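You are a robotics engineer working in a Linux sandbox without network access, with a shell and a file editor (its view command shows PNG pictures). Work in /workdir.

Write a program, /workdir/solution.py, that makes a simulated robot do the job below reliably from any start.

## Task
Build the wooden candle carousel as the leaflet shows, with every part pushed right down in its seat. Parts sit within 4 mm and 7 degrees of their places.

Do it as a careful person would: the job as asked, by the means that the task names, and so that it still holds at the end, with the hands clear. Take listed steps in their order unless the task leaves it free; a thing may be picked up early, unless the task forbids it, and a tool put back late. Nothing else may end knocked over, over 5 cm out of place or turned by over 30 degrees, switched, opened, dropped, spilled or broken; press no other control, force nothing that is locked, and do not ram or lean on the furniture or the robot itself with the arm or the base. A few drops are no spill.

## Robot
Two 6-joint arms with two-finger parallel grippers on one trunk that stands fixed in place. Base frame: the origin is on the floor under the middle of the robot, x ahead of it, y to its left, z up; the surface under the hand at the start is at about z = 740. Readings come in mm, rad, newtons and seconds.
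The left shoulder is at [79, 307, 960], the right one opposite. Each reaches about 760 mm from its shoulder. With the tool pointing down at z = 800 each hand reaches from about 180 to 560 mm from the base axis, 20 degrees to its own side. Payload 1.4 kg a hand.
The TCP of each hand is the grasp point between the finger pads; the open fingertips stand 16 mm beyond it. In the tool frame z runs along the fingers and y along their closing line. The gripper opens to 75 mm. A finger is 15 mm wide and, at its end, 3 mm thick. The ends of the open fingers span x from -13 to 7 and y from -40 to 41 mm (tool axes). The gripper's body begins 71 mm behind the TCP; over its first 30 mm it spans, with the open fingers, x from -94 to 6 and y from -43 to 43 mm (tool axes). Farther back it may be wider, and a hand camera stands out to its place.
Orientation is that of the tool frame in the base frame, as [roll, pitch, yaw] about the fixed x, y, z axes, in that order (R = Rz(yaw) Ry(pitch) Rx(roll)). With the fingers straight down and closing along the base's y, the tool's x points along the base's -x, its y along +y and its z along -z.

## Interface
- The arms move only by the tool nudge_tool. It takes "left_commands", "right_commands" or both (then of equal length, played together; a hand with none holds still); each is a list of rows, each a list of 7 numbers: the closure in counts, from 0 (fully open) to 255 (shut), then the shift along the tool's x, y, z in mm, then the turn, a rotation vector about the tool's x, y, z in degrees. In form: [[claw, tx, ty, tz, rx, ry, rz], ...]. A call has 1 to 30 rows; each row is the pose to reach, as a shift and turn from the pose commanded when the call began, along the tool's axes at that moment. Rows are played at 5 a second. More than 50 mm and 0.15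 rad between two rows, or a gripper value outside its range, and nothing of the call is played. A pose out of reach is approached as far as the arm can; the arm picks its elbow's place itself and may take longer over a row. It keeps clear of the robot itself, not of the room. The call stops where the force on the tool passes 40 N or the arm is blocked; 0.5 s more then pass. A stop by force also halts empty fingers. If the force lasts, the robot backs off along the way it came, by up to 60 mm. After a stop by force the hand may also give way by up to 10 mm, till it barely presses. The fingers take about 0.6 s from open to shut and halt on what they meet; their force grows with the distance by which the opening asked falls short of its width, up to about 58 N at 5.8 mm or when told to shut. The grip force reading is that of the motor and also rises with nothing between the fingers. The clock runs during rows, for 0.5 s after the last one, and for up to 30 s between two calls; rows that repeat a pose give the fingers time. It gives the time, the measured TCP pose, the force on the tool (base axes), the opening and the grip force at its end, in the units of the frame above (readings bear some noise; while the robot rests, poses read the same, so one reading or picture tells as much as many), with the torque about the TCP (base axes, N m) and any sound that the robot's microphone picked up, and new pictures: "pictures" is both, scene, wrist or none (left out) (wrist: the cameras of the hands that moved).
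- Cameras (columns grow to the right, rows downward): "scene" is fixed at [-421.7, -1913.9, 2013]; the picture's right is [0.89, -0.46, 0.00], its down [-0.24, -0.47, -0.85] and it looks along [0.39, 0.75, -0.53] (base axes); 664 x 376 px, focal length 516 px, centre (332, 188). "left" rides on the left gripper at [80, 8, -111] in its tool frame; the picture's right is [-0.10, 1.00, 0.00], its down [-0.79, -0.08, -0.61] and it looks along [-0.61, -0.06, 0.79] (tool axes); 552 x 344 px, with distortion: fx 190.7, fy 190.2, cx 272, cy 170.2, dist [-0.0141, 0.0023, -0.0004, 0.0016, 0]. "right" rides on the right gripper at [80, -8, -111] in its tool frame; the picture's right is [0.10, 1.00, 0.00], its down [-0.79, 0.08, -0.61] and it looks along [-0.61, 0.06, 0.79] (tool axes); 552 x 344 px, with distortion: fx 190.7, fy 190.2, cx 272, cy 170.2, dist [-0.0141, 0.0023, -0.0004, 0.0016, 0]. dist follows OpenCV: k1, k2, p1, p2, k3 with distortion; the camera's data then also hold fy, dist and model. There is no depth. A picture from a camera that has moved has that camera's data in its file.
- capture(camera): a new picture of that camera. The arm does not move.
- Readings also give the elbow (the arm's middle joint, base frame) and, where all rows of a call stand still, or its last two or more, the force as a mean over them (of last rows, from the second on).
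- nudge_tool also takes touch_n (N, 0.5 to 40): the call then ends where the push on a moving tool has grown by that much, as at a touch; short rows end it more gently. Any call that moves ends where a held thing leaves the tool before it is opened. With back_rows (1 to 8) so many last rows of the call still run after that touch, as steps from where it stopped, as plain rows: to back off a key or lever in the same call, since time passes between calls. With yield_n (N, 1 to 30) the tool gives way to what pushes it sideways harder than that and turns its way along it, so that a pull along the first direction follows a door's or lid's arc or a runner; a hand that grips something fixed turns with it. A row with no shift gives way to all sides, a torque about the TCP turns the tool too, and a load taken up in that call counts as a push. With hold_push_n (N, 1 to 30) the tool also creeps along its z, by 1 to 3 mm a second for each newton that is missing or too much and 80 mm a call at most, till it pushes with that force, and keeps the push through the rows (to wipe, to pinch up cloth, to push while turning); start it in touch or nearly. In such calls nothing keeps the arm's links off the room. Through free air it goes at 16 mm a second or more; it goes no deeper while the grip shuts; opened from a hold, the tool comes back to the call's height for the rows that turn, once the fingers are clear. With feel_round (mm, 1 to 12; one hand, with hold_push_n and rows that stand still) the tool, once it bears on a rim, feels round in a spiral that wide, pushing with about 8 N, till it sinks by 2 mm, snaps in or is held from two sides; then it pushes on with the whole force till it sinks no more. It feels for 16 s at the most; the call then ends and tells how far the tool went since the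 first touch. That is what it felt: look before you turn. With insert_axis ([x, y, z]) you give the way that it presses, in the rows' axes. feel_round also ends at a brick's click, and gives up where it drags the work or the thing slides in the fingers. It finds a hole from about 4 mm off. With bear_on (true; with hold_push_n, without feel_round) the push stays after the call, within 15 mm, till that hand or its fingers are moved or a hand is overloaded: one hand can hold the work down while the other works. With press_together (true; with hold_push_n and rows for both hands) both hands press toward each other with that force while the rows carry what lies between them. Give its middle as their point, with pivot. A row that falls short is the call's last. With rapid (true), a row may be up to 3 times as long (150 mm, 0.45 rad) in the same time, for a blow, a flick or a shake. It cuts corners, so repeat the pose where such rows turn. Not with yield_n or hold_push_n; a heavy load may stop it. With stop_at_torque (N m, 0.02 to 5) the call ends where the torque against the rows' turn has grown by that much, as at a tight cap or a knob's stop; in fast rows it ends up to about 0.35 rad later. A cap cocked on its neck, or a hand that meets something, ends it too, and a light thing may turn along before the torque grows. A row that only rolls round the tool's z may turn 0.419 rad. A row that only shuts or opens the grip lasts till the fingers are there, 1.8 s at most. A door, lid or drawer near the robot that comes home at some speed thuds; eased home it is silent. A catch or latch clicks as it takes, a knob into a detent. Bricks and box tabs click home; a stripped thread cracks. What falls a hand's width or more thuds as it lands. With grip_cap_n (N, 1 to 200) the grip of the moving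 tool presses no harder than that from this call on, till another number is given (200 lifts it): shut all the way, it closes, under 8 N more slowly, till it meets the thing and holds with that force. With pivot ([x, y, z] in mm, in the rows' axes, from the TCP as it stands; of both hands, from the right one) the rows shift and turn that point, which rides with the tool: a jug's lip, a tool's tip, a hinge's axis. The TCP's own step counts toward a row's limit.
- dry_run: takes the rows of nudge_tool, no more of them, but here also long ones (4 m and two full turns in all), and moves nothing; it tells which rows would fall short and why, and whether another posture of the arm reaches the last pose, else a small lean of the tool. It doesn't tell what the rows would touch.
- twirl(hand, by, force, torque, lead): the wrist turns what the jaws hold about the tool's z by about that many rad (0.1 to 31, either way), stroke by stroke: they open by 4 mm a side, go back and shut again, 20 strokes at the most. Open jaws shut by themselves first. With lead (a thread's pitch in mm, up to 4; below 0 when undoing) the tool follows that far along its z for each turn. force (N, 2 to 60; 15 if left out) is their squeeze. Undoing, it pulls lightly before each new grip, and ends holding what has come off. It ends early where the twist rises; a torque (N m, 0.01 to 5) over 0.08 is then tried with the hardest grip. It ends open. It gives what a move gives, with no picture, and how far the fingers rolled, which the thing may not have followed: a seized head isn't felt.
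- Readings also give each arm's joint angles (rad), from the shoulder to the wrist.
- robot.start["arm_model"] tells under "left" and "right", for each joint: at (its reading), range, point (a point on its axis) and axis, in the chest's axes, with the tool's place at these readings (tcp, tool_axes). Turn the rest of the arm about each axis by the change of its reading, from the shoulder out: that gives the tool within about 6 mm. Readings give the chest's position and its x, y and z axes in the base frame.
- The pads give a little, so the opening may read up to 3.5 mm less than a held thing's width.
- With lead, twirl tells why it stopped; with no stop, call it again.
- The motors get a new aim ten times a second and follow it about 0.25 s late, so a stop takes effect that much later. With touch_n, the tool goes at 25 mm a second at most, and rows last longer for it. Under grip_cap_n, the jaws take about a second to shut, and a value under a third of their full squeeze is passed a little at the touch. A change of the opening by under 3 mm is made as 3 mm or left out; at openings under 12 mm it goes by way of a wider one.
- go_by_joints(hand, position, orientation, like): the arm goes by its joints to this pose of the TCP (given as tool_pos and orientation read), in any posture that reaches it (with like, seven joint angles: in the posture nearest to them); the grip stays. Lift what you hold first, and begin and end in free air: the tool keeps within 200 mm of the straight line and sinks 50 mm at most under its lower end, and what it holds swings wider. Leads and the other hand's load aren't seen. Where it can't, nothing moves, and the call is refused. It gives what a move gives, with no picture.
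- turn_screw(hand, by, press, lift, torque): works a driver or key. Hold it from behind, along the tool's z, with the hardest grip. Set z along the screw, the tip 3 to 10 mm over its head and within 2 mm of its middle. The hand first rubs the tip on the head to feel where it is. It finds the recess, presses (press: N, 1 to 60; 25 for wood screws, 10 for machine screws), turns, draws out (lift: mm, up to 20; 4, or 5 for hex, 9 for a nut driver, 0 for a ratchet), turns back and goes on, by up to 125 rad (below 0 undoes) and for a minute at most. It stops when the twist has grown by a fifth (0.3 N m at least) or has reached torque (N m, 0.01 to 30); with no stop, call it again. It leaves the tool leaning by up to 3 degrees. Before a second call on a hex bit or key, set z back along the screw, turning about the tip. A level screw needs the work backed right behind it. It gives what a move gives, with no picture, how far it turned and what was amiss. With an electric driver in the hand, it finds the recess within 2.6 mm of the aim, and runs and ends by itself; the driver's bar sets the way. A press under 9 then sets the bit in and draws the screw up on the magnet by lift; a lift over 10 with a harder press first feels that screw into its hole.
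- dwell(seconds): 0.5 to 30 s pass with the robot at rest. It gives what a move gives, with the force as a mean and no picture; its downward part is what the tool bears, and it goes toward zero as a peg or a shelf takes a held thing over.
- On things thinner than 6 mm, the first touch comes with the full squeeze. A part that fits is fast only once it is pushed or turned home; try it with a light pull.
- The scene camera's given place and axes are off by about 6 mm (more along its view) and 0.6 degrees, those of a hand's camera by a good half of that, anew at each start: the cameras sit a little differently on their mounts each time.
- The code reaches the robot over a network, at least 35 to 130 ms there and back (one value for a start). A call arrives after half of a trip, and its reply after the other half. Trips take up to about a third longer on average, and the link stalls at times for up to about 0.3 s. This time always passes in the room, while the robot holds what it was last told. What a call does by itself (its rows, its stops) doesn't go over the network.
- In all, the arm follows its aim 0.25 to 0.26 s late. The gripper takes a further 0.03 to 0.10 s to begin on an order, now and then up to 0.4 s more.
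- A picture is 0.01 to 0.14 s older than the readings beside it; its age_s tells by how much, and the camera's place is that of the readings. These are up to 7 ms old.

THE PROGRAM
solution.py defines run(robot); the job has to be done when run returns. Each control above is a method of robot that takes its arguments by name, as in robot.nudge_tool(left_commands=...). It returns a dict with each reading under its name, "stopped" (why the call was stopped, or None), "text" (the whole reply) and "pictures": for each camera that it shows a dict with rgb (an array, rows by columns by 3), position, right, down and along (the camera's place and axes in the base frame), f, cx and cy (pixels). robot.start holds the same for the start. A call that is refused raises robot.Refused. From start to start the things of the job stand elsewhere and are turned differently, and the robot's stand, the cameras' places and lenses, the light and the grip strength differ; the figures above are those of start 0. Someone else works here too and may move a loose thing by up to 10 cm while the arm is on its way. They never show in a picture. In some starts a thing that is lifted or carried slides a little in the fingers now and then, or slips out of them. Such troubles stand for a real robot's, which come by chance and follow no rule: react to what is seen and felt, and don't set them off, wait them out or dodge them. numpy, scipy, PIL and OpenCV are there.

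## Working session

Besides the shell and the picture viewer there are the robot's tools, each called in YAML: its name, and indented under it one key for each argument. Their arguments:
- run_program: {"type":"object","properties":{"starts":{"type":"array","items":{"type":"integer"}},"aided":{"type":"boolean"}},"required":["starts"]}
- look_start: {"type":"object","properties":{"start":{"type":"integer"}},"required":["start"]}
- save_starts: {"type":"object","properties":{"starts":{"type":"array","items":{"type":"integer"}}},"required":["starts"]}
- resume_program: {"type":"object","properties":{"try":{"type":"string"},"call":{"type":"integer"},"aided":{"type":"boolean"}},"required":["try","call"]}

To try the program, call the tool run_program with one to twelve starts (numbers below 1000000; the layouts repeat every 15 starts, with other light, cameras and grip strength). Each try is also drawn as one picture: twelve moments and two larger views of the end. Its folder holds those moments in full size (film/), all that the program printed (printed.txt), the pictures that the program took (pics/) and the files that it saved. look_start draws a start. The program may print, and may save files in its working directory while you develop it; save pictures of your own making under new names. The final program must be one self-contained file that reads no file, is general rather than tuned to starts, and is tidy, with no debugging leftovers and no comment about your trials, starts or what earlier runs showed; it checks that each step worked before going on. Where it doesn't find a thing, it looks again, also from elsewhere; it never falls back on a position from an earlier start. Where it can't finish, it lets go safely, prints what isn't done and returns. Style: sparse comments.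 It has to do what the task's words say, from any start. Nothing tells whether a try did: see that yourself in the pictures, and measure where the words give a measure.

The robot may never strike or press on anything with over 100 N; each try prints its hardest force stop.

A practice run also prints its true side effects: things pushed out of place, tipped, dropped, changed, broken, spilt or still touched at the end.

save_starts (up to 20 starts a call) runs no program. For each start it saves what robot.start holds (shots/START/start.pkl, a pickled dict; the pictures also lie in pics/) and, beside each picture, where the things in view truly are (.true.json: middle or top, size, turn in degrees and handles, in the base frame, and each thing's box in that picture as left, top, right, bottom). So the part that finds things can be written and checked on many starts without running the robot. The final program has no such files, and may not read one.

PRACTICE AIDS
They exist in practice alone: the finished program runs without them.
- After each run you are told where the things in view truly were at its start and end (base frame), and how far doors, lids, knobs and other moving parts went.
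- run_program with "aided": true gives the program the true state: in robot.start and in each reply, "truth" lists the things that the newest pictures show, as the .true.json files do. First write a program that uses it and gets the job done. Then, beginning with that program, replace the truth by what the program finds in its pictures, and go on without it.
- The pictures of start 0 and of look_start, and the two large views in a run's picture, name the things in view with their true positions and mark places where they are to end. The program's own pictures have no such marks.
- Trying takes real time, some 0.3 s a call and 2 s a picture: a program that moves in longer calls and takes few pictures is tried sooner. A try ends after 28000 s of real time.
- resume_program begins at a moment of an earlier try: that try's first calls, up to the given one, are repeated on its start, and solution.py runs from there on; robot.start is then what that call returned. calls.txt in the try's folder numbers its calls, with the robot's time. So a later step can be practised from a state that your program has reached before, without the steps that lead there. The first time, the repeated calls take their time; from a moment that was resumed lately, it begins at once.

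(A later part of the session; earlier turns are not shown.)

```bash
cd /workdir; cat src/50_grasps.py src/55_plan.py
```

```text
# ---------------------------------------------------------------- grasps

BACK = pose([0, 0, -35])
RISE = 32
ALL_ROUND = np.arange(0, 360, 7.5)


def pinches(centres, closings, depths, cost=0.0, tilts=ALL_ROUND):
    """Tool poses with the pads at these depths on the centres, and their costs."""
    y = unit(closings)
    z = unit(np.cross(y, np.where(abs(y[:, 2:]) > 0.9, EX, UP)))
    frames = pose(R=np.stack([np.cross(y, z), y, z], -1))[:, None] @ turn(EY, (90 - np.array(tilts)) * DEG)
    G = np.array([pose(c) @ frames @ pose([(d - 8) / -6, 0, -d]) for d in depths for c in centres]).reshape(-1, 4, 4)
    return G, np.repeat(cost + 0.012 * np.maximum(np.array(depths) - 4, 0) ** 2, len(G) // len(depths))


def about(axis, first, rolls, leans=(0,)):
    """Both senses of the directions that first takes when it leans toward axis and rolls about it."""
    near = np.concatenate([rotation(np.outer(rolls, axis) * DEG) @ (first * np.cos(a * DEG) + axis * np.sin(a * DEG))
                           for a in leans])
    return np.r_[near, -near]


def rod(heights, depths, cost=0.0, leans=(0,), tilts=ALL_ROUND):
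    return pinches(np.outer(heights, UP), about(UP, EY, range(0, 180, 15), leans), depths, cost, tilts)


def bar(xs, z, closings, depths, cost=0.0):
    return pinches([(x, 0, z) for x in xs], closings, depths, cost)


def grasp_families(part):
    """The grasps that are fit for seating the part, and those that will only carry it."""
    square, askew = np.array([EY, -EY]), (-14, 14)
    if part is CROSSBAR:
        return ([bar((-58, -46, -34, -22, 22, 34, 46, 58), 8, square, (8, 10, 12))],
                [bar((-58, -30, 30, 58), 7, about(EX, EY, range(-20, 21, 10), (-12, 0, 12)), (7, 9, 11, 13), 1)])
    if part is VANE:
        return ([bar((13, 17, 22), 7.5, square, (7, 10))],
                [bar((10, 20), 6.35, about(EX, EY, range(0, 180, 15), (-15, 0, 15)), (4, 9, 12), 1),
                 bar([60], 7.35, about(EX, BLADE[:3, 1], [0], (-10, 0, 10)), (12, 14), 3),
                 bar((60, 76), 7.35, about(EX, BLADE[:3, 2], [0]), (4, 10), 2)])
    if part is HUB:
        return [rod((22, 24), (10, 12))], [rod([33.4], (4, 10), 1, (-25, 0, 25)), rod([7.5], (9, 12), 1)]
    if part is TURNTABLE:
        return [rod((19, 21, 23), (8, 10, 12), tilts=(55.5, 57, 58.5, 60))], [rod((19, 22), (8, 11))]
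    if part is TREE:
        return [rod([29.5], (5, 9)), rod([44], [11.5], 1.2)], [rod([28.5], (6, 11), 1.5, askew)]
    if part is BASE:
        return [rod([29], (9, 11))], []
    heights = {SPINDLE: (110, 130, 150), PILLAR: (62, 78, 94), CANDLE: (38, 46, 54)}[part]
    return [rod(heights, (1, 7, 13))], [rod([part.middle[2]], (7, 13), 1.5, askew)]


def opening_for(width):
    return np.minimum(width + 18, OPEN)


def cheapest(cost, count, scatter=1.0):
    k = np.nonzero(np.isfinite(cost))[0]
    return k[np.argsort(cost[k] + scatter * RANDOM.normal(size=len(k)))[:count]]


def penalty(x, least, ample):
    return np.where(x < least, np.inf, 2 * (np.maximum(ample - x, 0) / (ample - least)) ** 2)


def stretch(arm, T, least):
    """What it would cost the arm to reach T, were there nothing but the table."""
    cost = np.full(T.shape[:-2], np.inf)
    k = (norm(T[..., :2, 3] - arm.points[0, :2]) < 790) & (T[..., 2, 2] < 0.3)
    k[k] = (T[k][:, 2, :3] @ BODY_TIPS.T).min(-1) + T[k][:, 2, 3] > TABLE + 5
    k[k] = arm.ik(T[k])[1] > least - 0.3
    q, slack = arm.solve(T[k])
    cost[k] = penalty(slack, least, 0.3) + 0.5 * (q[:, 4] - np.pi / 2) ** 2 + 0.15 * q[:, 5] ** 2
    return cost


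def tightness(room, T, opening, grace):
    q, slack = room.arm.solve(T)
    cost = penalty(room.fingers(T, opening, False), 1 - grace, 6) + penalty(np.minimum(room.body(T), room.links(q)), 5 - grace, 20)
    return np.where(slack < 0.032 - 0.004 * grace, np.inf, cost)


def crowding(room, T, opening, lift, grace=0.0):
    """What it costs to be at T between the things in the room, to back off from there and to rise by lift."""
    cost = np.where(room.fingertips(T, opening) < 1 - grace, np.inf, 0)
    for poses in (T, T @ BACK, shifted(T, UP * lift)):
        k = np.isfinite(cost)
        cost[k] = np.maximum(cost[k], tightness(room, poses[k], opening[k], grace))
    return cost


def arrival(room, step, goals, grasps, width, grace=0.0):
    """What it costs to bring a part to the goals: to seat it if a step is given, else to set it down."""
    T = goals @ grasps
    cost = crowding(room, T, opening_for(width), step.lift if step else 30, grace)
    k = np.isfinite(cost)
    if step and step.part in PEGS and k.any():
        lean = np.c_[np.zeros((k.sum(), 3)), np.cross(UP, unit(T[k, :3, 1] * [1, 1, 0])) * PEGS[step.part][0]]
        leaning = [moved(shifted(goals[k], UP * step.depth), s * lean) @ inv(goals[k]) @ T[k] for s in (1, -1)]
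        cost[k] = np.maximum(cost[k], np.minimum(*(tightness(room, L, width[k], grace) for L in leaning)))
    return cost


@functools.cache
class Grasps:
    """All grasps of a part, as tool poses in its frame."""

    def __init__(self, part):
        exact, rough = grasp_families(part)
        self.part = part
        self.poses, self.cost = (np.concatenate(c) for c in zip(*exact, *rough))
        self.exact = np.arange(len(self.cost)) < sum(len(cost) for _, cost in exact)
        self.width = np.full(len(self.cost), np.nan)

    def squeeze(self, k):
        """Centres the jaws on the part, measures their width and rules out grasps that bear badly."""
        points = np.r_[self.part.surface, self.part.edges[:, :3]].astype(np.float32)
        k = k[np.isnan(self.width[k])]
        for some in np.array_split(np.sort(k), len(k) // 64 + 1) if len(k) else ():
            G = self.poses[some]
            x, y, z = np.moveaxis(apply(inv(G), near_box(points, G[:, :3, 3], 60)), -1, 0)
            outside = np.max([x - 6.5, z - 16, 0.8 * (np.minimum(-5 + 0.57 * (z - 16), -13 + 0.95 * (z - 2)) - x)], 0)
            pad = (outside < -2) & (z > -18)
            firm, touched = (np.stack([np.where(on, s * y, -99).max(1) for s in (1, -1)], -1) for on in (pad, outside < 1.2))
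            bearing = np.stack([pad & (s * y > firm[:, j, None] - 0.8) for j, s in enumerate((1, -1))])
            low, high = (np.stack([np.where(bearing, s * u, -99).max(2) * s for u in (x, z)], -1) for s in (-1, 1))
            askew = norm(np.maximum(low.max(0) - high.min(0), 0))
            G, width = G @ pose(np.outer(firm @ [0.5, -0.5], EY)), firm.sum(1)
            good = ((touched - firm).max(1) < 1.8) & (width > 2) & (width < OPEN - 10) & (askew < np.minimum(0.3 * width + 1, 6))
            if self.part is HUB:
                good &= (width < 20) | (width > 57)  # by the knob or by the disc, not by both
            good &= least_gap(BODY, G, coarse(self.part, 5)) > 6
            for depth in (0, -12, -24):
                good[good] = least_gap(FINGER, G[good] @ pose([0, 0, depth]), coarse(self.part, 2.5),
                                       opening_for(width[good])) > 2.5
            if self.part is VANE:
                beside = np.concatenate(apply(inv(VANE_HOLES[0]) @ VANE_HOLES[1::4], coarse(VANE, 2.5)))
                self.exact[some] &= np.min([least_gap(FINGER, T, beside, opening_for(width)) for T in (G, G @ BACK)], 0) > 1.5
            self.poses[some], self.width[some], self.cost[some] = G, width, np.where(good, self.cost[some], np.inf)

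    def at(self, room, place, exact, lift):
        """The grasps with which the arm can take the part from this place, and their costs."""
        T = place @ self.poses
        cost = np.where((self.exact | (not exact)) & (room.fingertips(T, 20) > 0), self.cost, np.inf)
        cost[np.isfinite(cost)] += stretch(room.arm, T[np.isfinite(cost)], 0.03)
        k = cheapest(cost, 1500, 1.5)
        self.squeeze(k)
        k = k[np.isfinite(self.cost[k]) & (self.exact[k] | (not exact))][:700]
        cost = cost[k] + crowding(room.around(place[:3, 3], 380), place @ self.poses[k], opening_for(self.width[k]), lift)
        return k[np.isfinite(cost)], cost[np.isfinite(cost)]

    def pairs(self, room, k, cost, goals, goal_cost, step):
        """The costs of bringing the part to each goal with each of these grasps."""
        rough = cost[:, None] + goal_cost + stretch(room.arm, goals @ self.poses[k, None], 0.1 if step else 0.04)
        total, tried = np.full(rough.shape, np.inf), cheapest(rough.ravel(), 4000, 1.2)
        for some in np.split(tried, range(800, len(tried), 800)):
            i, j = np.divmod(some[np.argsort(some % len(goals))], len(goals))
            total[i, j] = rough[i, j] + arrival(room, step, goals[j], self.poses[k[i]], self.width[k[i]])
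            if np.isfinite(total).sum() > 60:
                break
        return total

# ---------------------------------------------------------------- plans

@functools.cache
def mass_centre(part):
    P = RANDOM.uniform(part.corners.min(0), part.corners.max(0), (30000, 3))
    return P[part.distance(P) < 0].mean(0)


def toppled(part, T):
    """Where the part comes to lie on the table when it is let go at T."""
    levers, up, speed = mass_centre(part) - part.corners, T[2, :3], 0
    for step in np.linspace(0.006, 0, 1200):
        lever = levers[np.argmax(levers @ up)]
        speed = 0.8 * speed + step * unit(lever - up * (lever @ up))
        up = unit(up - speed)
    up, foot = T[:3, :3] @ up, pose(apply(T, part.corners[np.argmax(levers @ T[2, :3])]))
    T = foot @ turn(unit(np.cross(up, UP)), np.arccos(min(up[2], 1))) @ inv(foot) @ T
    return shifted(T, UP * (TABLE - apply(T, part.corners)[:, 2].min()))


def let_fall(part, up, heights, cost=0):
    """Letting the part go with this side up: as it is let go, as it comes to lie, and a cost."""
    let_go = resting(part, up)
    lying = toppled(part, let_go)
    cost += (let_go - lying)[2] @ [*mass_centre(part), 1] / 2.5
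    if part is VANE:
        cost += 9 * np.arccos(min(lying[2, :3] @ ON_BLADE, 1))
    return [(shifted(let_go, UP * height), lying, cost + height / 2.5) for height in heights]


@functools.cache
def rests(part):
    """Ways to set a part on the table."""
    if part is VANE:
        ups = [(pitch, np.sin(a), np.cos(a)) for a in np.arange(0, 360, 15) * DEG for pitch in (-0.2, -0.7)]
        return [(resting(part, ON_BLADE),) * 2 + (0,)] + [way for up in ups for way in let_fall(part, up, (0.5, 4, 8), 0.5)]
    ups = [(UP, 0)] * (part not in (PILLAR, SPINDLE)) + [(LYING.get(part), 1)] * (part in LYING)
    return [(resting(part, up), resting(part, up), cost) for up, cost in ups]


def put_downs(thing, count):
    """So many of these ways and of letting the thing go as it is, the handier ones more often."""
    part, up = thing.part, thing.place[2, :3]
    let_go, lying, cost = (np.array(c) for c in zip(*rests(part), *let_fall(part, up, (2, 10), 7)))
    turned = np.arccos(np.clip(let_go[:, 2, :3] @ up, -1, 1)) * (part is VANE)
    odds = np.exp(-cost / 5 - 2.5 * np.maximum(turned - 0.7, 0))
    odds[0] *= 8 if part is VANE else 1
    way = RANDOM.choice(len(odds), count, p=odds / odds.sum())
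    return let_go[way], lying[way], cost[way]


class Plan:
    """One arm takes a thing with one grasp to one of some goals."""

    def __init__(self, arm=None, grasps=None, k=None, goal=None, index=None, cost=np.inf):
        self.arm, self.goal, self.index, self.cost = arm, goal, index, cost
        if arm:
            self.k, self.grasp, self.width = k, grasps.poses[k], grasps.width[k]


def carry_plan(rooms, thing, goals, goal_cost, step=None):
    """The best way to bring the thing to one of the goals in one go."""
    grasps, best = Grasps(thing.part), Plan()
    for room in rooms:
        if not (norm(goals[:, :2, 3] - room.arm.points[0, :2]) < 760).any():
            continue
        k, cost = grasps.at(room, thing.place, bool(step), RISE)
        cost = cost + (seating_cost(thing.part, grasps.poses[k]) if step else 0)
        some = cheapest(cost, max(40000 // len(goals), 60), 1.5)
        total = grasps.pairs(room, k[some], cost[some], goals, goal_cost, step)
        if total.size and total.min() < best.cost:
            i, j = np.unravel_index(total.argmin(), total.shape)
            best = Plan(room.arm, grasps, k[some[i]], goals[j], j, total.min())
    return best


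def seating_cost(part, G):
    """The hand's camera should see the end that goes in, and the grip should be near it."""
    tip = apply(inv(G), TIPS.get(part, np.zeros(3)))
    sight = np.arctan2(80 - tip[:, 0], 111 + tip[:, 2]) / DEG
    tilt = np.arctan2(-G[:, 2, 0], -G[:, 2, 2]) / DEG
    return 3 * ramp(-sight, -6, 2) + 0.012 * norm(tip) + ramp(abs(tilt - 42), 12, 45) * 2


def seating_grasps(room, part, goals, goal_cost):
    """Some of the best grasps with which the arm could take the part from the table and seat it, and their costs."""
    grasps, found = Grasps(part), []
    for _, lying, _ in rests(part)[:1 if part is VANE else 2]:
        T = lying @ grasps.poses
        handy = grasps.exact & (room.fingertips(T, 25) > 0.5) & (apply(T, BODY_TIPS)[..., 2].min(-1) > TABLE + 6)
        k = cheapest(np.where(handy, grasps.cost + seating_cost(part, grasps.poses), np.inf), 500, 2)
        grasps.squeeze(k)
        k = k[np.isfinite(grasps.cost[k]) & grasps.exact[k]][:max(25000 // len(goals), 40)]
        cost = grasps.pairs(room, k, grasps.cost[k] + seating_cost(part, grasps.poses[k]), goals, goal_cost, STEP_OF[part]).min(1)
        best = cheapest(cost, 32)
        found.append((k[best], cost[best]))
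    return (np.concatenate(c) for c in zip(*found))


def floor_plan(room):
    """Points over which nothing should be put."""
    return thinned(room.points[room.points[:, 2] < TABLE + 130] * [1, 1, 0], 5) + UP * (TABLE + 8)


def free_spots(room, thing, count):
    """Random places on the table where the thing would lie clear of all others: as let go, as lying, cost."""
    part, (let_go, lying, cost) = thing.part, put_downs(thing, count)
    spot = pose(np.c_[RANDOM.uniform(250, 620, count), np.sort(RANDOM.uniform(*room.span, count)), np.zeros(count)])
    spot = spot @ turn(UP, RANDOM.uniform(0, 2 * np.pi, count))
    roll = turn(UP, RANDOM.uniform(0, 2 * np.pi, count) * (not part.turns))
    let_go, lying = spot @ let_go @ roll, spot @ lying
    cost = cost + penalty(least_gap(part, lying, floor_plan(room)), 12, FAR)
    cost += penalty(room.clutter.query(apply(lying, part.middle))[0] - part.radius, 25, 60)
    k = np.isfinite(cost)
    return let_go[k], lying[k], cost[k]


def fetch_plan(rooms, seating_rooms, thing, goals, goal_cost):
    """The best way to set the thing down where a grasp that can seat it will be at hand."""
    part, grasps = thing.part, Grasps(thing.part)
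    let_go, lying, cost = free_spots(rooms[0], thing, 3500)
    onward = np.full(len(cost), 25.0)
    for room, seating_room in zip(rooms, seating_rooms):
        k, seating = seating_grasps(seating_room, part, goals, goal_cost)
        if len(k):
            T = lying[:, None] @ grasps.poses[k]
            total = seating + stretch(room.arm, T, 0.1)
            tried = np.argsort(total, 1)[:, :3]
            good = cheapest(np.take_along_axis(total, tried, 1)[:, -1], 400)
            for j in tried.T:
                good = np.sort(good)
                more = crowding(room, T[good, j[good]], opening_for(grasps.width[k[j[good]]]), RISE)
                onward[good] = np.minimum(onward[good], total[good, j[good]] + more)
            onward = np.minimum(onward, 12 + abs(norm(lying[:, :2, 3] - room.arm.points[0, :2]) - 340) / 25)
    cost = cost + onward + norm(lying[:, :3, 3] - thing.middle) / 400
    best = np.union1d(cheapest(cost, 250), cheapest(cost, 200, 10))
    plan = carry_plan(rooms, thing, let_go[best], cost[best])
    plan.lying = lying[best[plan.index]] if plan.arm else None
    return plan
```

```bash
cd /workdir; cat src/70_handle.py src/80_job.py
```

```text
# ---------------------------------------------------------------- handling

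GRIP = {TREE: 30, VANE: 50}
SHUT_TIPS = np.array([(x, y, 16) for x in (-4, 5.5) for y in (-2, 2)])


def squared(thing, opening):
    """The thing's place in the hand once the pads have turned it to lie flat between them."""
    R, part, centre = thing.local[:3, :3], thing.part, inv(thing.local)[:3, 3]
    if part is VANE and centre[0] > 35 or part is HUB:
        return thing.local
    if part.turns in (1, 2) and part is not BASE:
        face = R[:, 2] if (10.4 < opening < 13.5 if part is VANE else opening < 18) else R[:, 1]
        before, after = face, EY * np.sign(face[1])
    else:
        before, after = R[:, 2], unit(R[:, 2] * [1, 0, 1])
    return turn(unit(np.cross(before, after)), np.arccos(np.clip(before @ after, -1, 1))) @ thing.local


class Handler(Watcher):
    """Takes things, sets them down and turns them."""

    def approach(self, arm, T, point, focus=None, opening=None):
        """Goes near T, and looks whether all is still as it was."""
        self.travel(arm, self.vantage(arm, T, arm.opening if opening is None else opening))
        if opening is not None and abs(opening - arm.opening) > 1:
            arm.grip(opening)
        self.check(arm, point, focus)

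    def grasp(self, plan, thing, force, rise=0):
        """Closes the fingers on the thing."""
        arm, planned, opening = plan.arm, thing.place, opening_for(plan.width)
        #D note("grasp", thing.part.name, show(plan, thing))
        for near in (False, True):
            if near:
                self.travel(arm, thing.place @ plan.grasp @ BACK)
                self.check(arm, thing.middle, thing)
            else:
                self.approach(arm, planned @ plan.grasp @ BACK, thing.middle, thing, opening)
            T = thing.place @ plan.grasp
            if (norm(offset(thing.place, planned) * [1, 1, 1, 50, 50, 50]) > 15
                    or crowding(Room(self.world, arm, [thing]), T[None], np.array([opening - 1]), rise, 2)[0] == np.inf):
                raise Trouble("the grasp doesn't suit")
        for depth, step in ((-7, 12), (0, 3)):
            arm.move(arm.line(T @ pose([0, 0, depth]), step))
            arm.home_in(ORIGIN, apply(T, [0, 0, depth]), 0, 0.7)
        #D note("  at grasp", offset(inv(thing.place) @ arm.place, plan.grasp) * [1, 1, 1, 57, 57, 57])
        arm.grip(0, force, 6)
        #D note("  width", arm.opening, "of", round(plan.width, 1))
        if arm.opening < 0.5 * plan.width - 1.5 or arm.opening > plan.width + 7:
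            self.let_go(arm, opening)
            if thing.holder is None:
                self.study(thing)
            else:
                self.world.loosen(thing, *sway(thing))
            raise Trouble("the fingers missed")

    def let_go(self, arm, opening):
        arm.relax()
        arm.grip(opening, None, 2)
        arm.move(arm.line(arm.place @ BACK, 10))

    def take(self, plan, thing, rise=RISE):
        """Takes the thing, lifts it and sees how it lies in the hand."""
        arm, world = plan.arm, self.world
        self.grasp(plan, thing, GRIP.get(thing.part, 43), rise)
        world.hand_over(thing, arm)
        thing.seat, thing.width = None, arm.opening
        as_it_lay = shifted(thing.local, -EY * apply(thing.local, plan.grasp[:3, 3])[1])
        thing.local = as_it_lay
        thing.local = squared(thing, arm.opening)
        askew = norm(offset(thing.local, as_it_lay)[3:])
        world.loosen(thing, [1, 0.3, 1, 0.04, 0.04, 0.04] + askew * np.array([3, 0, 3, 0.1, 0.3, 0.1]), plan.grasp[:3, 3])
        if rise:
            arm.move(arm.line(shifted(arm.place, UP * rise), 10))
        views = [arm.view()]
        if askew > 0.1:
            self.track(views, thing, *sway(thing), [thing.local, as_it_lay])
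        score = self.see(views, [thing]).get(thing, 1)
        #D note("  in hand", offset(inv(thing.local), plan.grasp) * [1, 1, 1, 57, 57, 57], arm.opening)
        if score < 0.25 or arm.opening < thing.width - 5:
            raise Trouble("the thing isn't in the hand as it should be")

    def goal_costs(self, arm, thing, goals, step=None, least=0.035):
        """What it costs to bring the thing, as it lies in the hand, to each of the goals."""
        cost = stretch(arm, goals @ inv(thing.local), least)
        k = np.nonzero(np.isfinite(cost))[0]
        cost[k] += arrival(Room(self.world, arm), step, goals[k], inv(thing.local), np.full(len(k), thing.width), 3)
        return cost

    def set_down(self, arm, thing, wish=None):
        """Sets the thing on a free spot of the table, if it can on the one that the plan wishes."""
        let_go, lying, cost = free_spots(Room(self.world, arm), thing, 2500)
        cost += norm((let_go - (wish.goal if wish else thing.place))[:, :2, 3]) / 80
        if wish:
            let_go, lying, cost = np.r_[[wish.goal], let_go], np.r_[[wish.lying], lying], np.r_[-4, cost]
        cost += self.goal_costs(arm, thing, let_go)
        if not np.isfinite(cost).any():
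            raise Trouble("no place to set it down")
        let_go, lying = let_go[cost.argmin()], lying[cost.argmin()]
        #D note("set down", thing.part.name, let_go[:3, 3], round(cost.min(), 1))
        self.approach(arm, shifted(let_go, UP * 25) @ inv(thing.local), let_go[:3, 3])
        self.travel(arm, shifted(let_go, UP * 25) @ inv(thing.local))
        T = let_go @ inv(thing.local)
        T = shifted(T, UP * max(0, 1 - Room.fingertips(T[None], opening_for(thing.width))[0]))
        arm.move(arm.line(shifted(T, UP * 5), 8))
        arm.lower(ORIGIN, T[2, 3] - 0.5, 3)
        self.lay(thing, shifted(lying, (thing.place - let_go)[:3, 3] * [1, 1, 0]))
        self.let_go(arm, opening_for(thing.width))
        self.check(arm, thing.middle, thing)

    def spin(self, wheel, handle, angle):
        """Turns the turntable or the hub, by as much of the angle as one swing allows."""
        grasps, riders = Grasps(handle.part), [t for t in self.world.things if t.rides_on(wheel)]
        for swing in np.clip(angle, -1.3, 1.3) * np.array([1, 0.6, 0.3]):
            best, stages = Plan(), handle.place @ turn(UP, swing * np.array([0.33, 0.67, 1]))
            for room, bare in zip(self.rooms([handle]), self.rooms([handle] + riders)):
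                k, cost = grasps.at(room, handle.place, False, 0)
                cost += np.where((abs(grasps.poses[k, 2, 1]) < 0.01) & (grasps.width[k] < 20), 0, np.inf)
                cost += stretch(room.arm, stages[:, None] @ grasps.poses[k], 0.05).max(0)
                some = cheapest(cost, 100)
                k, cost = k[some], cost[some]
                cost += np.max([crowding(bare, T @ grasps.poses[k], opening_for(grasps.width[k]), 0) for T in stages], 0)
                if len(k) and cost.min() < best.cost:
                    best = Plan(room.arm, grasps, k[cost.argmin()], stages[-1], 0, cost.min())
            if best.arm:
                break
        else:
            raise Trouble("no way to turn it")
        arm, before = best.arm, wheel.local
        self.grasp(best, handle, 15)
        turns = turn(UP, np.linspace(0, swing, int(abs(swing) / 0.08) + 2)[1:])
        axis, start = pose(apply(handle.place, [0, 0, best.grasp[2, 3]])), arm.place
        try:
            arm.move(list(arm.solve(axis @ turns @ inv(axis) @ start, 2)[0]))
        except Stopped:
            arm.sync()
        wheel.local = before @ turn(UP, offset(arm.place, start)[5])
        self.let_go(arm, opening_for(best.width))
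        self.world.loosen(wheel, [0, 0, 0, 0, 0, 0.1])
        self.see([arm.view()], self.world.all(BASE) + self.world.all(SPINDLE) + riders)
        #D note("  spun", round(swing / DEG), offset(wheel.local, before) * [1, 1, 1, 57, 57, 57])

    def strain(self, P):
        """How hard it is for each arm to work at these places."""
        return np.array([(np.maximum(norm(P[..., :2] - arm.points[0, :2]) - 430, 0) / 85) ** 2 for arm in self.arms])

    def draw_near(self, base):
        """Slides the bare base by its bearing to where both arms can work on it well."""
        rooms, start, n = self.rooms([base]), base.place[:3, 3], 4000
        ends = np.c_[RANDOM.uniform(325, 520, n), RANDOM.uniform(-250, 250, n), np.full(n, start[2])]
        bends = start + (ends - start) * RANDOM.uniform(0, 1, (n, 1)) + RANDOM.normal(0, 40, (n, 3)) * [1, 1, 0]
        tracks = np.concatenate([np.linspace(0 * ends + start, bends, 12), np.linspace(bends, ends, 12)])
        gaps = cKDTree(floor_plan(rooms[0])).query(tracks)[0] - BASE.radius
        cost = self.strain(ends).sum(0) + penalty(gaps[-1], 12, 50) + norm(np.diff(tracks, axis=0)).sum(0) / 300
        cost += penalty(gaps.min(0) - min(gaps[0, 0], 12), -2, 0) + np.where(tracks[..., 0].min(0) < 300, np.inf, 0)
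        k = cheapest(np.where(cost < self.strain(start).sum() - 0.3, cost, np.inf), 20, 0)
        plan = carry_plan(rooms, base, shifted(base.place, ends[k] - start), cost[k] * 3) if len(k) else Plan()
        #D note("base", show(plan, base), cost[k[:1]], self.strain(start))
        if not plan.arm:
            return
        arm, k = plan.arm, k[plan.index]
        self.grasp(plan, base, 45)
        self.world.hand_over(base, arm)
        base.width, grip = arm.opening, shifted(arm.place, -start)
        try:
            for corner in (start + UP * 8, bends[k] + UP * 8, ends[k] + UP * 8, ends[k]):
                arm.move(arm.line(shifted(grip, corner), 10))
        finally:
            self.lay(base, pose([*base.place[:2, 3], start[2]]) @ turn(UP, np.arctan2(*base.place[1::-1, 0])))
            self.let_go(arm, opening_for(plan.width))
        self.check(arm, base.middle, base)

    def drag_plan(self, thing):
        """The best way to draw a low thing to a handier place with a fingertip: cost, arm, tool pose, tip and shift."""
        part, place, n = thing.part, thing.place, 3000
        P = apply(place, coarse(part, 2.5))
        gaps = part.distance(apply(inv(place), P[:, None] + [(3.5, 0, -1.2), (-3.5, 0, -1.2), (0, 3.5, -1.2), (0, -3.5, -1.2), (0, 0, 4)]))
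        P = P[(gaps[:, :4].max(1) < 0) & (gaps[:, 4] > 3.3) & (P[:, 2] < TABLE + 22)]
        best = np.inf, None
        if not len(P):
            return best
        P, rooms = P[RANDOM.integers(len(P), size=n)], self.rooms([thing])
        shifts = turn(UP, np.sort(RANDOM.uniform(0, 2 * np.pi, n)))[:, :3, 0] * RANDOM.uniform(30, 140, (n, 1))
        gaps = np.array([least_gap(part, shifted(place, shifts * t), floor_plan(rooms[0])) for t in np.linspace(0, 1, 7)])
        hardship = [self.strain(thing.middle + shifts * t).min(0) + (FAR - gaps[-t]) / 10 for t in (0, 1)]
        cost = hardship[1] + abs(np.cross(P - thing.middle, unit(shifts))[:, 2]) / 15 + norm(shifts) / 100
        cost[(hardship[1] > hardship[0] - 0.5) | (gaps[1:].min(0) < np.minimum(gaps[0] - 1, 5))] = np.inf
        cost[(thing.middle + shifts)[:, 0] < 260] = np.inf
        for room, full in zip(rooms, self.rooms()):
            k = np.repeat(cheapest(cost, 300), 20)
            heading = np.arctan2(*(thing.middle - room.arm.points[0])[1::-1]) + RANDOM.normal(0, 0.4, len(k))
            T = aimed(heading, RANDOM.uniform(0.2, 1.05, len(k))) @ turn(UP, RANDOM.uniform(-2, 2, len(k)))
            tips = SHUT_TIPS[(T[:, 2, :3] @ SHUT_TIPS.T).argmin(1)]
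            T = shifted(T @ pose(-tips), P[k])
            total = cost[k] + stretch(room.arm, T, 0.08) + stretch(room.arm, shifted(T, shifts[k]), 0.08)
            some = cheapest(total, 300)
            k, T, tips, total, shut = k[some], T[some], tips[some], total[some], np.zeros(len(some))
            total += tightness(full, shifted(T, UP * 8), shut, 0)
            total += np.max([crowding(room, shifted(T, shifts[k] * t), shut, 25) for t in (0, 0.33, 0.67, 1)], 0)
            if len(k) and total.min() < best[0]:
                j = total.argmin()
                best = total[j], room.arm, T[j], tips[j], shifts[k[j]]
        return best

    def drag(self, thing, arm, T, tip, shift):
        planned, above = thing.place, pose(UP * 25)
        #D note("drag", thing.part.name, arm.side, thing.middle, shift, "tilt", np.arccos(-T[2, 2]) / DEG)
        self.approach(arm, above @ T, thing.middle, thing, 0)
        self.travel(arm, above @ T)
        self.check(arm, thing.middle, thing)
        if norm(thing.middle - apply(planned, thing.part.middle)) > 12:
            raise Trouble("the thing has moved")
        T = shifted(T, apply(thing.place @ inv(planned) @ T, tip) - apply(T, tip))
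        arm.move(arm.line(shifted(T, UP * 5), 8))
        arm.home_in(tip, apply(T, tip), 4, 0.8)
        poses = shifted(T, np.r_[[UP * 2, ORIGIN], np.linspace(ORIGIN, shift, int(norm(shift) / 8) + 2), [shift]])
        forces = [ORIGIN, ORIGIN, -4 * UP] + [1.6 * unit(shift) - 4 * UP] * (len(poses) - 3)
        arm.follow(arm.solve(poses, 2)[0], (apply(poses, tip), forces))
        self.lay(thing, shifted(thing.place, (apply(arm.place, tip) - apply(T, tip)) * [1, 1, 0]))
        arm.relax()
        arm.move(arm.line(above @ arm.place, 10))
        self.get_clear(arm)
        arm.grip(45)
        self.study(thing)


# ---------------------------------------------------------------- the job

GOOD, FAIR = 5, 9
PATIENCE = 20


class Job(Fitter):
    """Works through the leaflet."""

    def __init__(self, robot):
        arms = [Arm(robot, side) for side in SIDES]
        arms[0].other, arms[1].other = arms[::-1]
        super().__init__(arms, None)
        self.effort, self.given_up, self.settled = collections.Counter(), set(), False

    def start(self):
        views = survey(self.arms)
        for arm in self.arms:
            arm.cast = colour_cast([view for view in views if view.chain is arm])
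        self.world = World(self.arms, calibrate(self.arms, views))
        self.take_stock(views)

    def loose(self, part):
        return [t for t in self.world.all(part) if t.seat is None]

    def burdens(self, thing):
        """The loose things that lie on this one."""
        raised = inv(shifted(thing.place, np.outer([5, 12, 20, 30], UP)))
        return [t for t in self.world.things if t is not thing and t.seat is None and t.part not in (BASE, RACK, BOARD)
                and norm(t.middle - thing.middle) < t.part.radius + thing.part.radius + 30
                and thing.part.gap(apply(raised @ t.place, coarse(t.part, 2.5))).min() < 0]

    def any_way_round(self, step):
        """The part's seats for every turn of the turntable or hub that holds it."""
        base, = self.mounted(BASE)
        if step.holder is BASE:
            seats, cost = self.open_seats(step) if self.free_seats(step) else (step.seats[0] @ step.turns, np.zeros(len(step.turns)))
            return base.place @ seats, cost
        wheel = STEP_OF[step.holder]
        goals = ((base.place @ wheel.seats[0] @ wheel.turns[::2] @ step.seats[0])[:, None] @ step.turns[::2]).reshape(-1, 4, 4)
        return goals, np.zeros(len(goals))

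    def best_of(self, things, planner, enough):
        """The cheapest plan for one of the things."""
        best = Plan(), None
        for thing in things:
            best = min(best, (planner(thing), thing), key=lambda b: b[0].cost + (b[1].failures * 1.5 if b[1] else 0))
            if best[0].cost < enough:
                break
        return best

    def direct(self, step, things, goals, cost, ignored=()):
        return self.best_of(things, lambda t: carry_plan(self.rooms([t, *ignored]), t, goals, cost, step), GOOD - 1)

    def indirect(self, step, things, ignored=()):
        goals, cost = self.any_way_round(step)
        riders = self.mounted(step.part) if step.holder is not BASE else []
        return self.best_of(things, lambda t: fetch_plan(self.rooms([t, *ignored]), self.rooms([t, *ignored, *riders]), t, goals, cost), 12)

    def fetch(self, plan, thing):
        thing.failures += 0.5
        self.take(plan, thing)
        self.set_down(plan.arm, thing, plan)

    def clear_away(self, things):
        for thing in things:
            plan, _ = self.indirect(STEP_OF[thing.part], [thing])
            if plan.arm:
                return self.fetch(plan, thing) or True

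    def advance(self, step):
        """Does the next thing that brings a part of this step nearer to its seat."""
        holder, = self.mounted(step.holder)
        loose = self.loose(step.part)
        for thing in loose:
            if self.entered_seat(thing, step) is not None:
                plan = carry_plan(self.rooms([thing]), thing, thing.place[None], 0)
                if plan.arm:
                    self.take(plan, thing, 0)
                    return self.seat(thing, step)
        free = sorted((t for t in loose if not self.burdens(t)), key=lambda t: t.failures + t.middle[0] / 500)
        if not free and self.clear_away(self.burdens(loose[0])):
            return
        free = free or loose
        seats, cost = self.open_seats(step)
        plan, thing = self.direct(step, free, holder.place @ seats, cost)
        #D note("direct", show(plan, thing))
        riders = self.mounted(step.part) if step.holder is not BASE else []
        if plan.cost > GOOD and step.holder is not BASE:
            spun, _ = self.direct(step, free, *self.any_way_round(step), riders)
            #D note("spun", show(spun, _))
            if spun.cost < min(plan.cost - 2, FAIR):
                bearing = [np.arctan2(*(inv(holder.place) @ T)[1::-1, 3]) for T in [spun.goal, *holder.place @ seats]]
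                angle = min(wrap(bearing[0] - np.array(bearing[1:])), key=abs)
                if abs(angle) > 0.15:
                    return self.spin(holder, holder if step.holder is HUB else self.mounted(SPINDLE)[0], angle)
        if plan.cost > FAIR + 4 * (thing.failures if thing else 0):
            detour, other = self.indirect(step, free)
            #D note("fetch", show(detour, other))
            if detour.arm and detour.cost < plan.cost + 8:
                return self.fetch(detour, other)
        if plan.arm:
            thing.failures += 1
            self.take(plan, thing)
            return self.seat(thing, step)
        self.make_room(step, free)

    def make_room(self, step, things):
        """Where no grasp suits: looks closer, drags one of the things nearer or clears a neighbour away."""
        for thing in things:
            if not thing.studied:
                return self.study(thing)
        for thing in things:
            cost, *plan = self.drag_plan(thing)
            if cost < np.inf:
                return self.drag(thing, *plan)
        others = [t for t in self.world.things if t.seat is None and t.part in STEP_OF and t is not things[0]]
        others = sorted(others, key=lambda t: norm(t.middle - things[0].middle))[:4]
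        if not self.clear_away([t for t in others if self.indirect(step, things[:1], [t])[0].arm] or others[:2]):
            raise Trouble("no grasp")

    def recover(self, step, trouble):
        """Gets both arms clear, and deals with what a hand holds or has lost."""
        for arm in self.arms:
            arm.sync()
        for arm in self.arms:
            thing = self.held(arm)
            if thing is None:
                if arm.claw == 255 and arm.opening > 2:
                    self.let_go(arm, opening_for(arm.opening))
                self.get_clear(arm)
            elif self.has_lost(arm) or self.see([arm.view()], [thing]).get(thing, 1) < 0.15 and arm.opening < 2.5:
                self.world.put(thing, shifted(thing.place, UP * (TABLE + 10 - thing.middle[2])), ON_TABLE)
                self.get_clear(arm)
                self.look_for(thing, [], reach=220, fallen=True)
            elif isinstance(trouble, Unfit) or thing.retries > 2 or not step or thing.part is not step.part or not self.mounted(BASE):
                thing.retries = 0
                self.get_clear(arm)
                self.set_down(arm, thing)
            else:
                thing.retries += 1
                self.seat(thing, step)

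    def next_step(self):
        """The first step that isn't done and can be."""
        for step in STEPS:
            if step.part.name not in self.given_up and self.free_seats(step):
                if all(part is step.part or part is BASE or not self.free_seats(STEP_OF[part]) for part in step.guides):
                    return step

    def inspect(self):
        """Looks from two sides whether all that was seated is still there."""
        for base in self.mounted(BASE):
            for arm in self.arms:
                T = self.viewpoint(arm, base.middle + UP * 90, 0, TABLE + 200)
                if T is not None:
                    self.travel(arm, T)
                    self.check(arm, base.middle)

    def build(self):
        trouble = None
        while True:
            step = self.next_step()
            stage = step and (step.part.name, len(self.free_seats(step)))
            self.effort[stage] += 1
            if self.effort[stage] > PATIENCE:
                if step is None:
                    return
                self.given_up.add(step.part.name)
                continue
            try:
                if trouble or any(map(self.held, self.arms)):
                    last, trouble = trouble, None
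                    self.recover(step, last)
                elif step is None:
                    self.inspect()
                    if self.next_step() is None:
                        return
                elif not self.mounted(BASE) or not self.loose(step.part):
                    self.effort[stage] += 4
                    self.search_table()
                elif step.part is SPINDLE and self.effort[stage] < 8 and not self.settled:
                    self.draw_near(*self.mounted(BASE))
                    self.settled = True
                else:
                    self.advance(step)
            except (Trouble, Stopped, ValueError) as error:
                #D note("TROUBLE", repr(error) if not isinstance(error, ValueError) else traceback.format_exc())
                trouble = error
            #D self.checkpoint()

    def put_down_anywhere(self, arm):
        """Lowers what the hand holds until it is about to touch, and lets go."""
        thing = self.held(arm)
        Q, slack = arm.solve(shifted(arm.place, np.outer(np.arange(0, 400, 4), -UP)))
        free = np.cumprod((self.room(arm).gaps(Q, arm.opening, thing) > 0) & (slack > 0.01)).sum()
        if free:
            arm.move(list(Q[:free]))
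        self.world.hand_over(thing, None)
        self.let_go(arm, opening_for(thing.width))

    def finish(self):
        """Takes the hands clear and tells what isn't done."""
        for arm in self.arms * 2:
            with contextlib.suppress(Trouble, Stopped):
                if self.held(arm):
                    self.put_down_anywhere(arm)
                self.get_clear(arm)
                self.park(arm)
        missing = [f"{step.part.name} ({len(self.free_seats(step))})" for step in STEPS if self.free_seats(step)]
        print("Not done: " + ", ".join(missing) if missing else "The carousel is built.")


def run(robot):
    job = Job(robot)
    try:
        job.start()
    except Stopped as error:
        return print("Nothing is done: the arms can't look over the table:", error)
    try:
        job.build()
    finally:
        job.finish()
```

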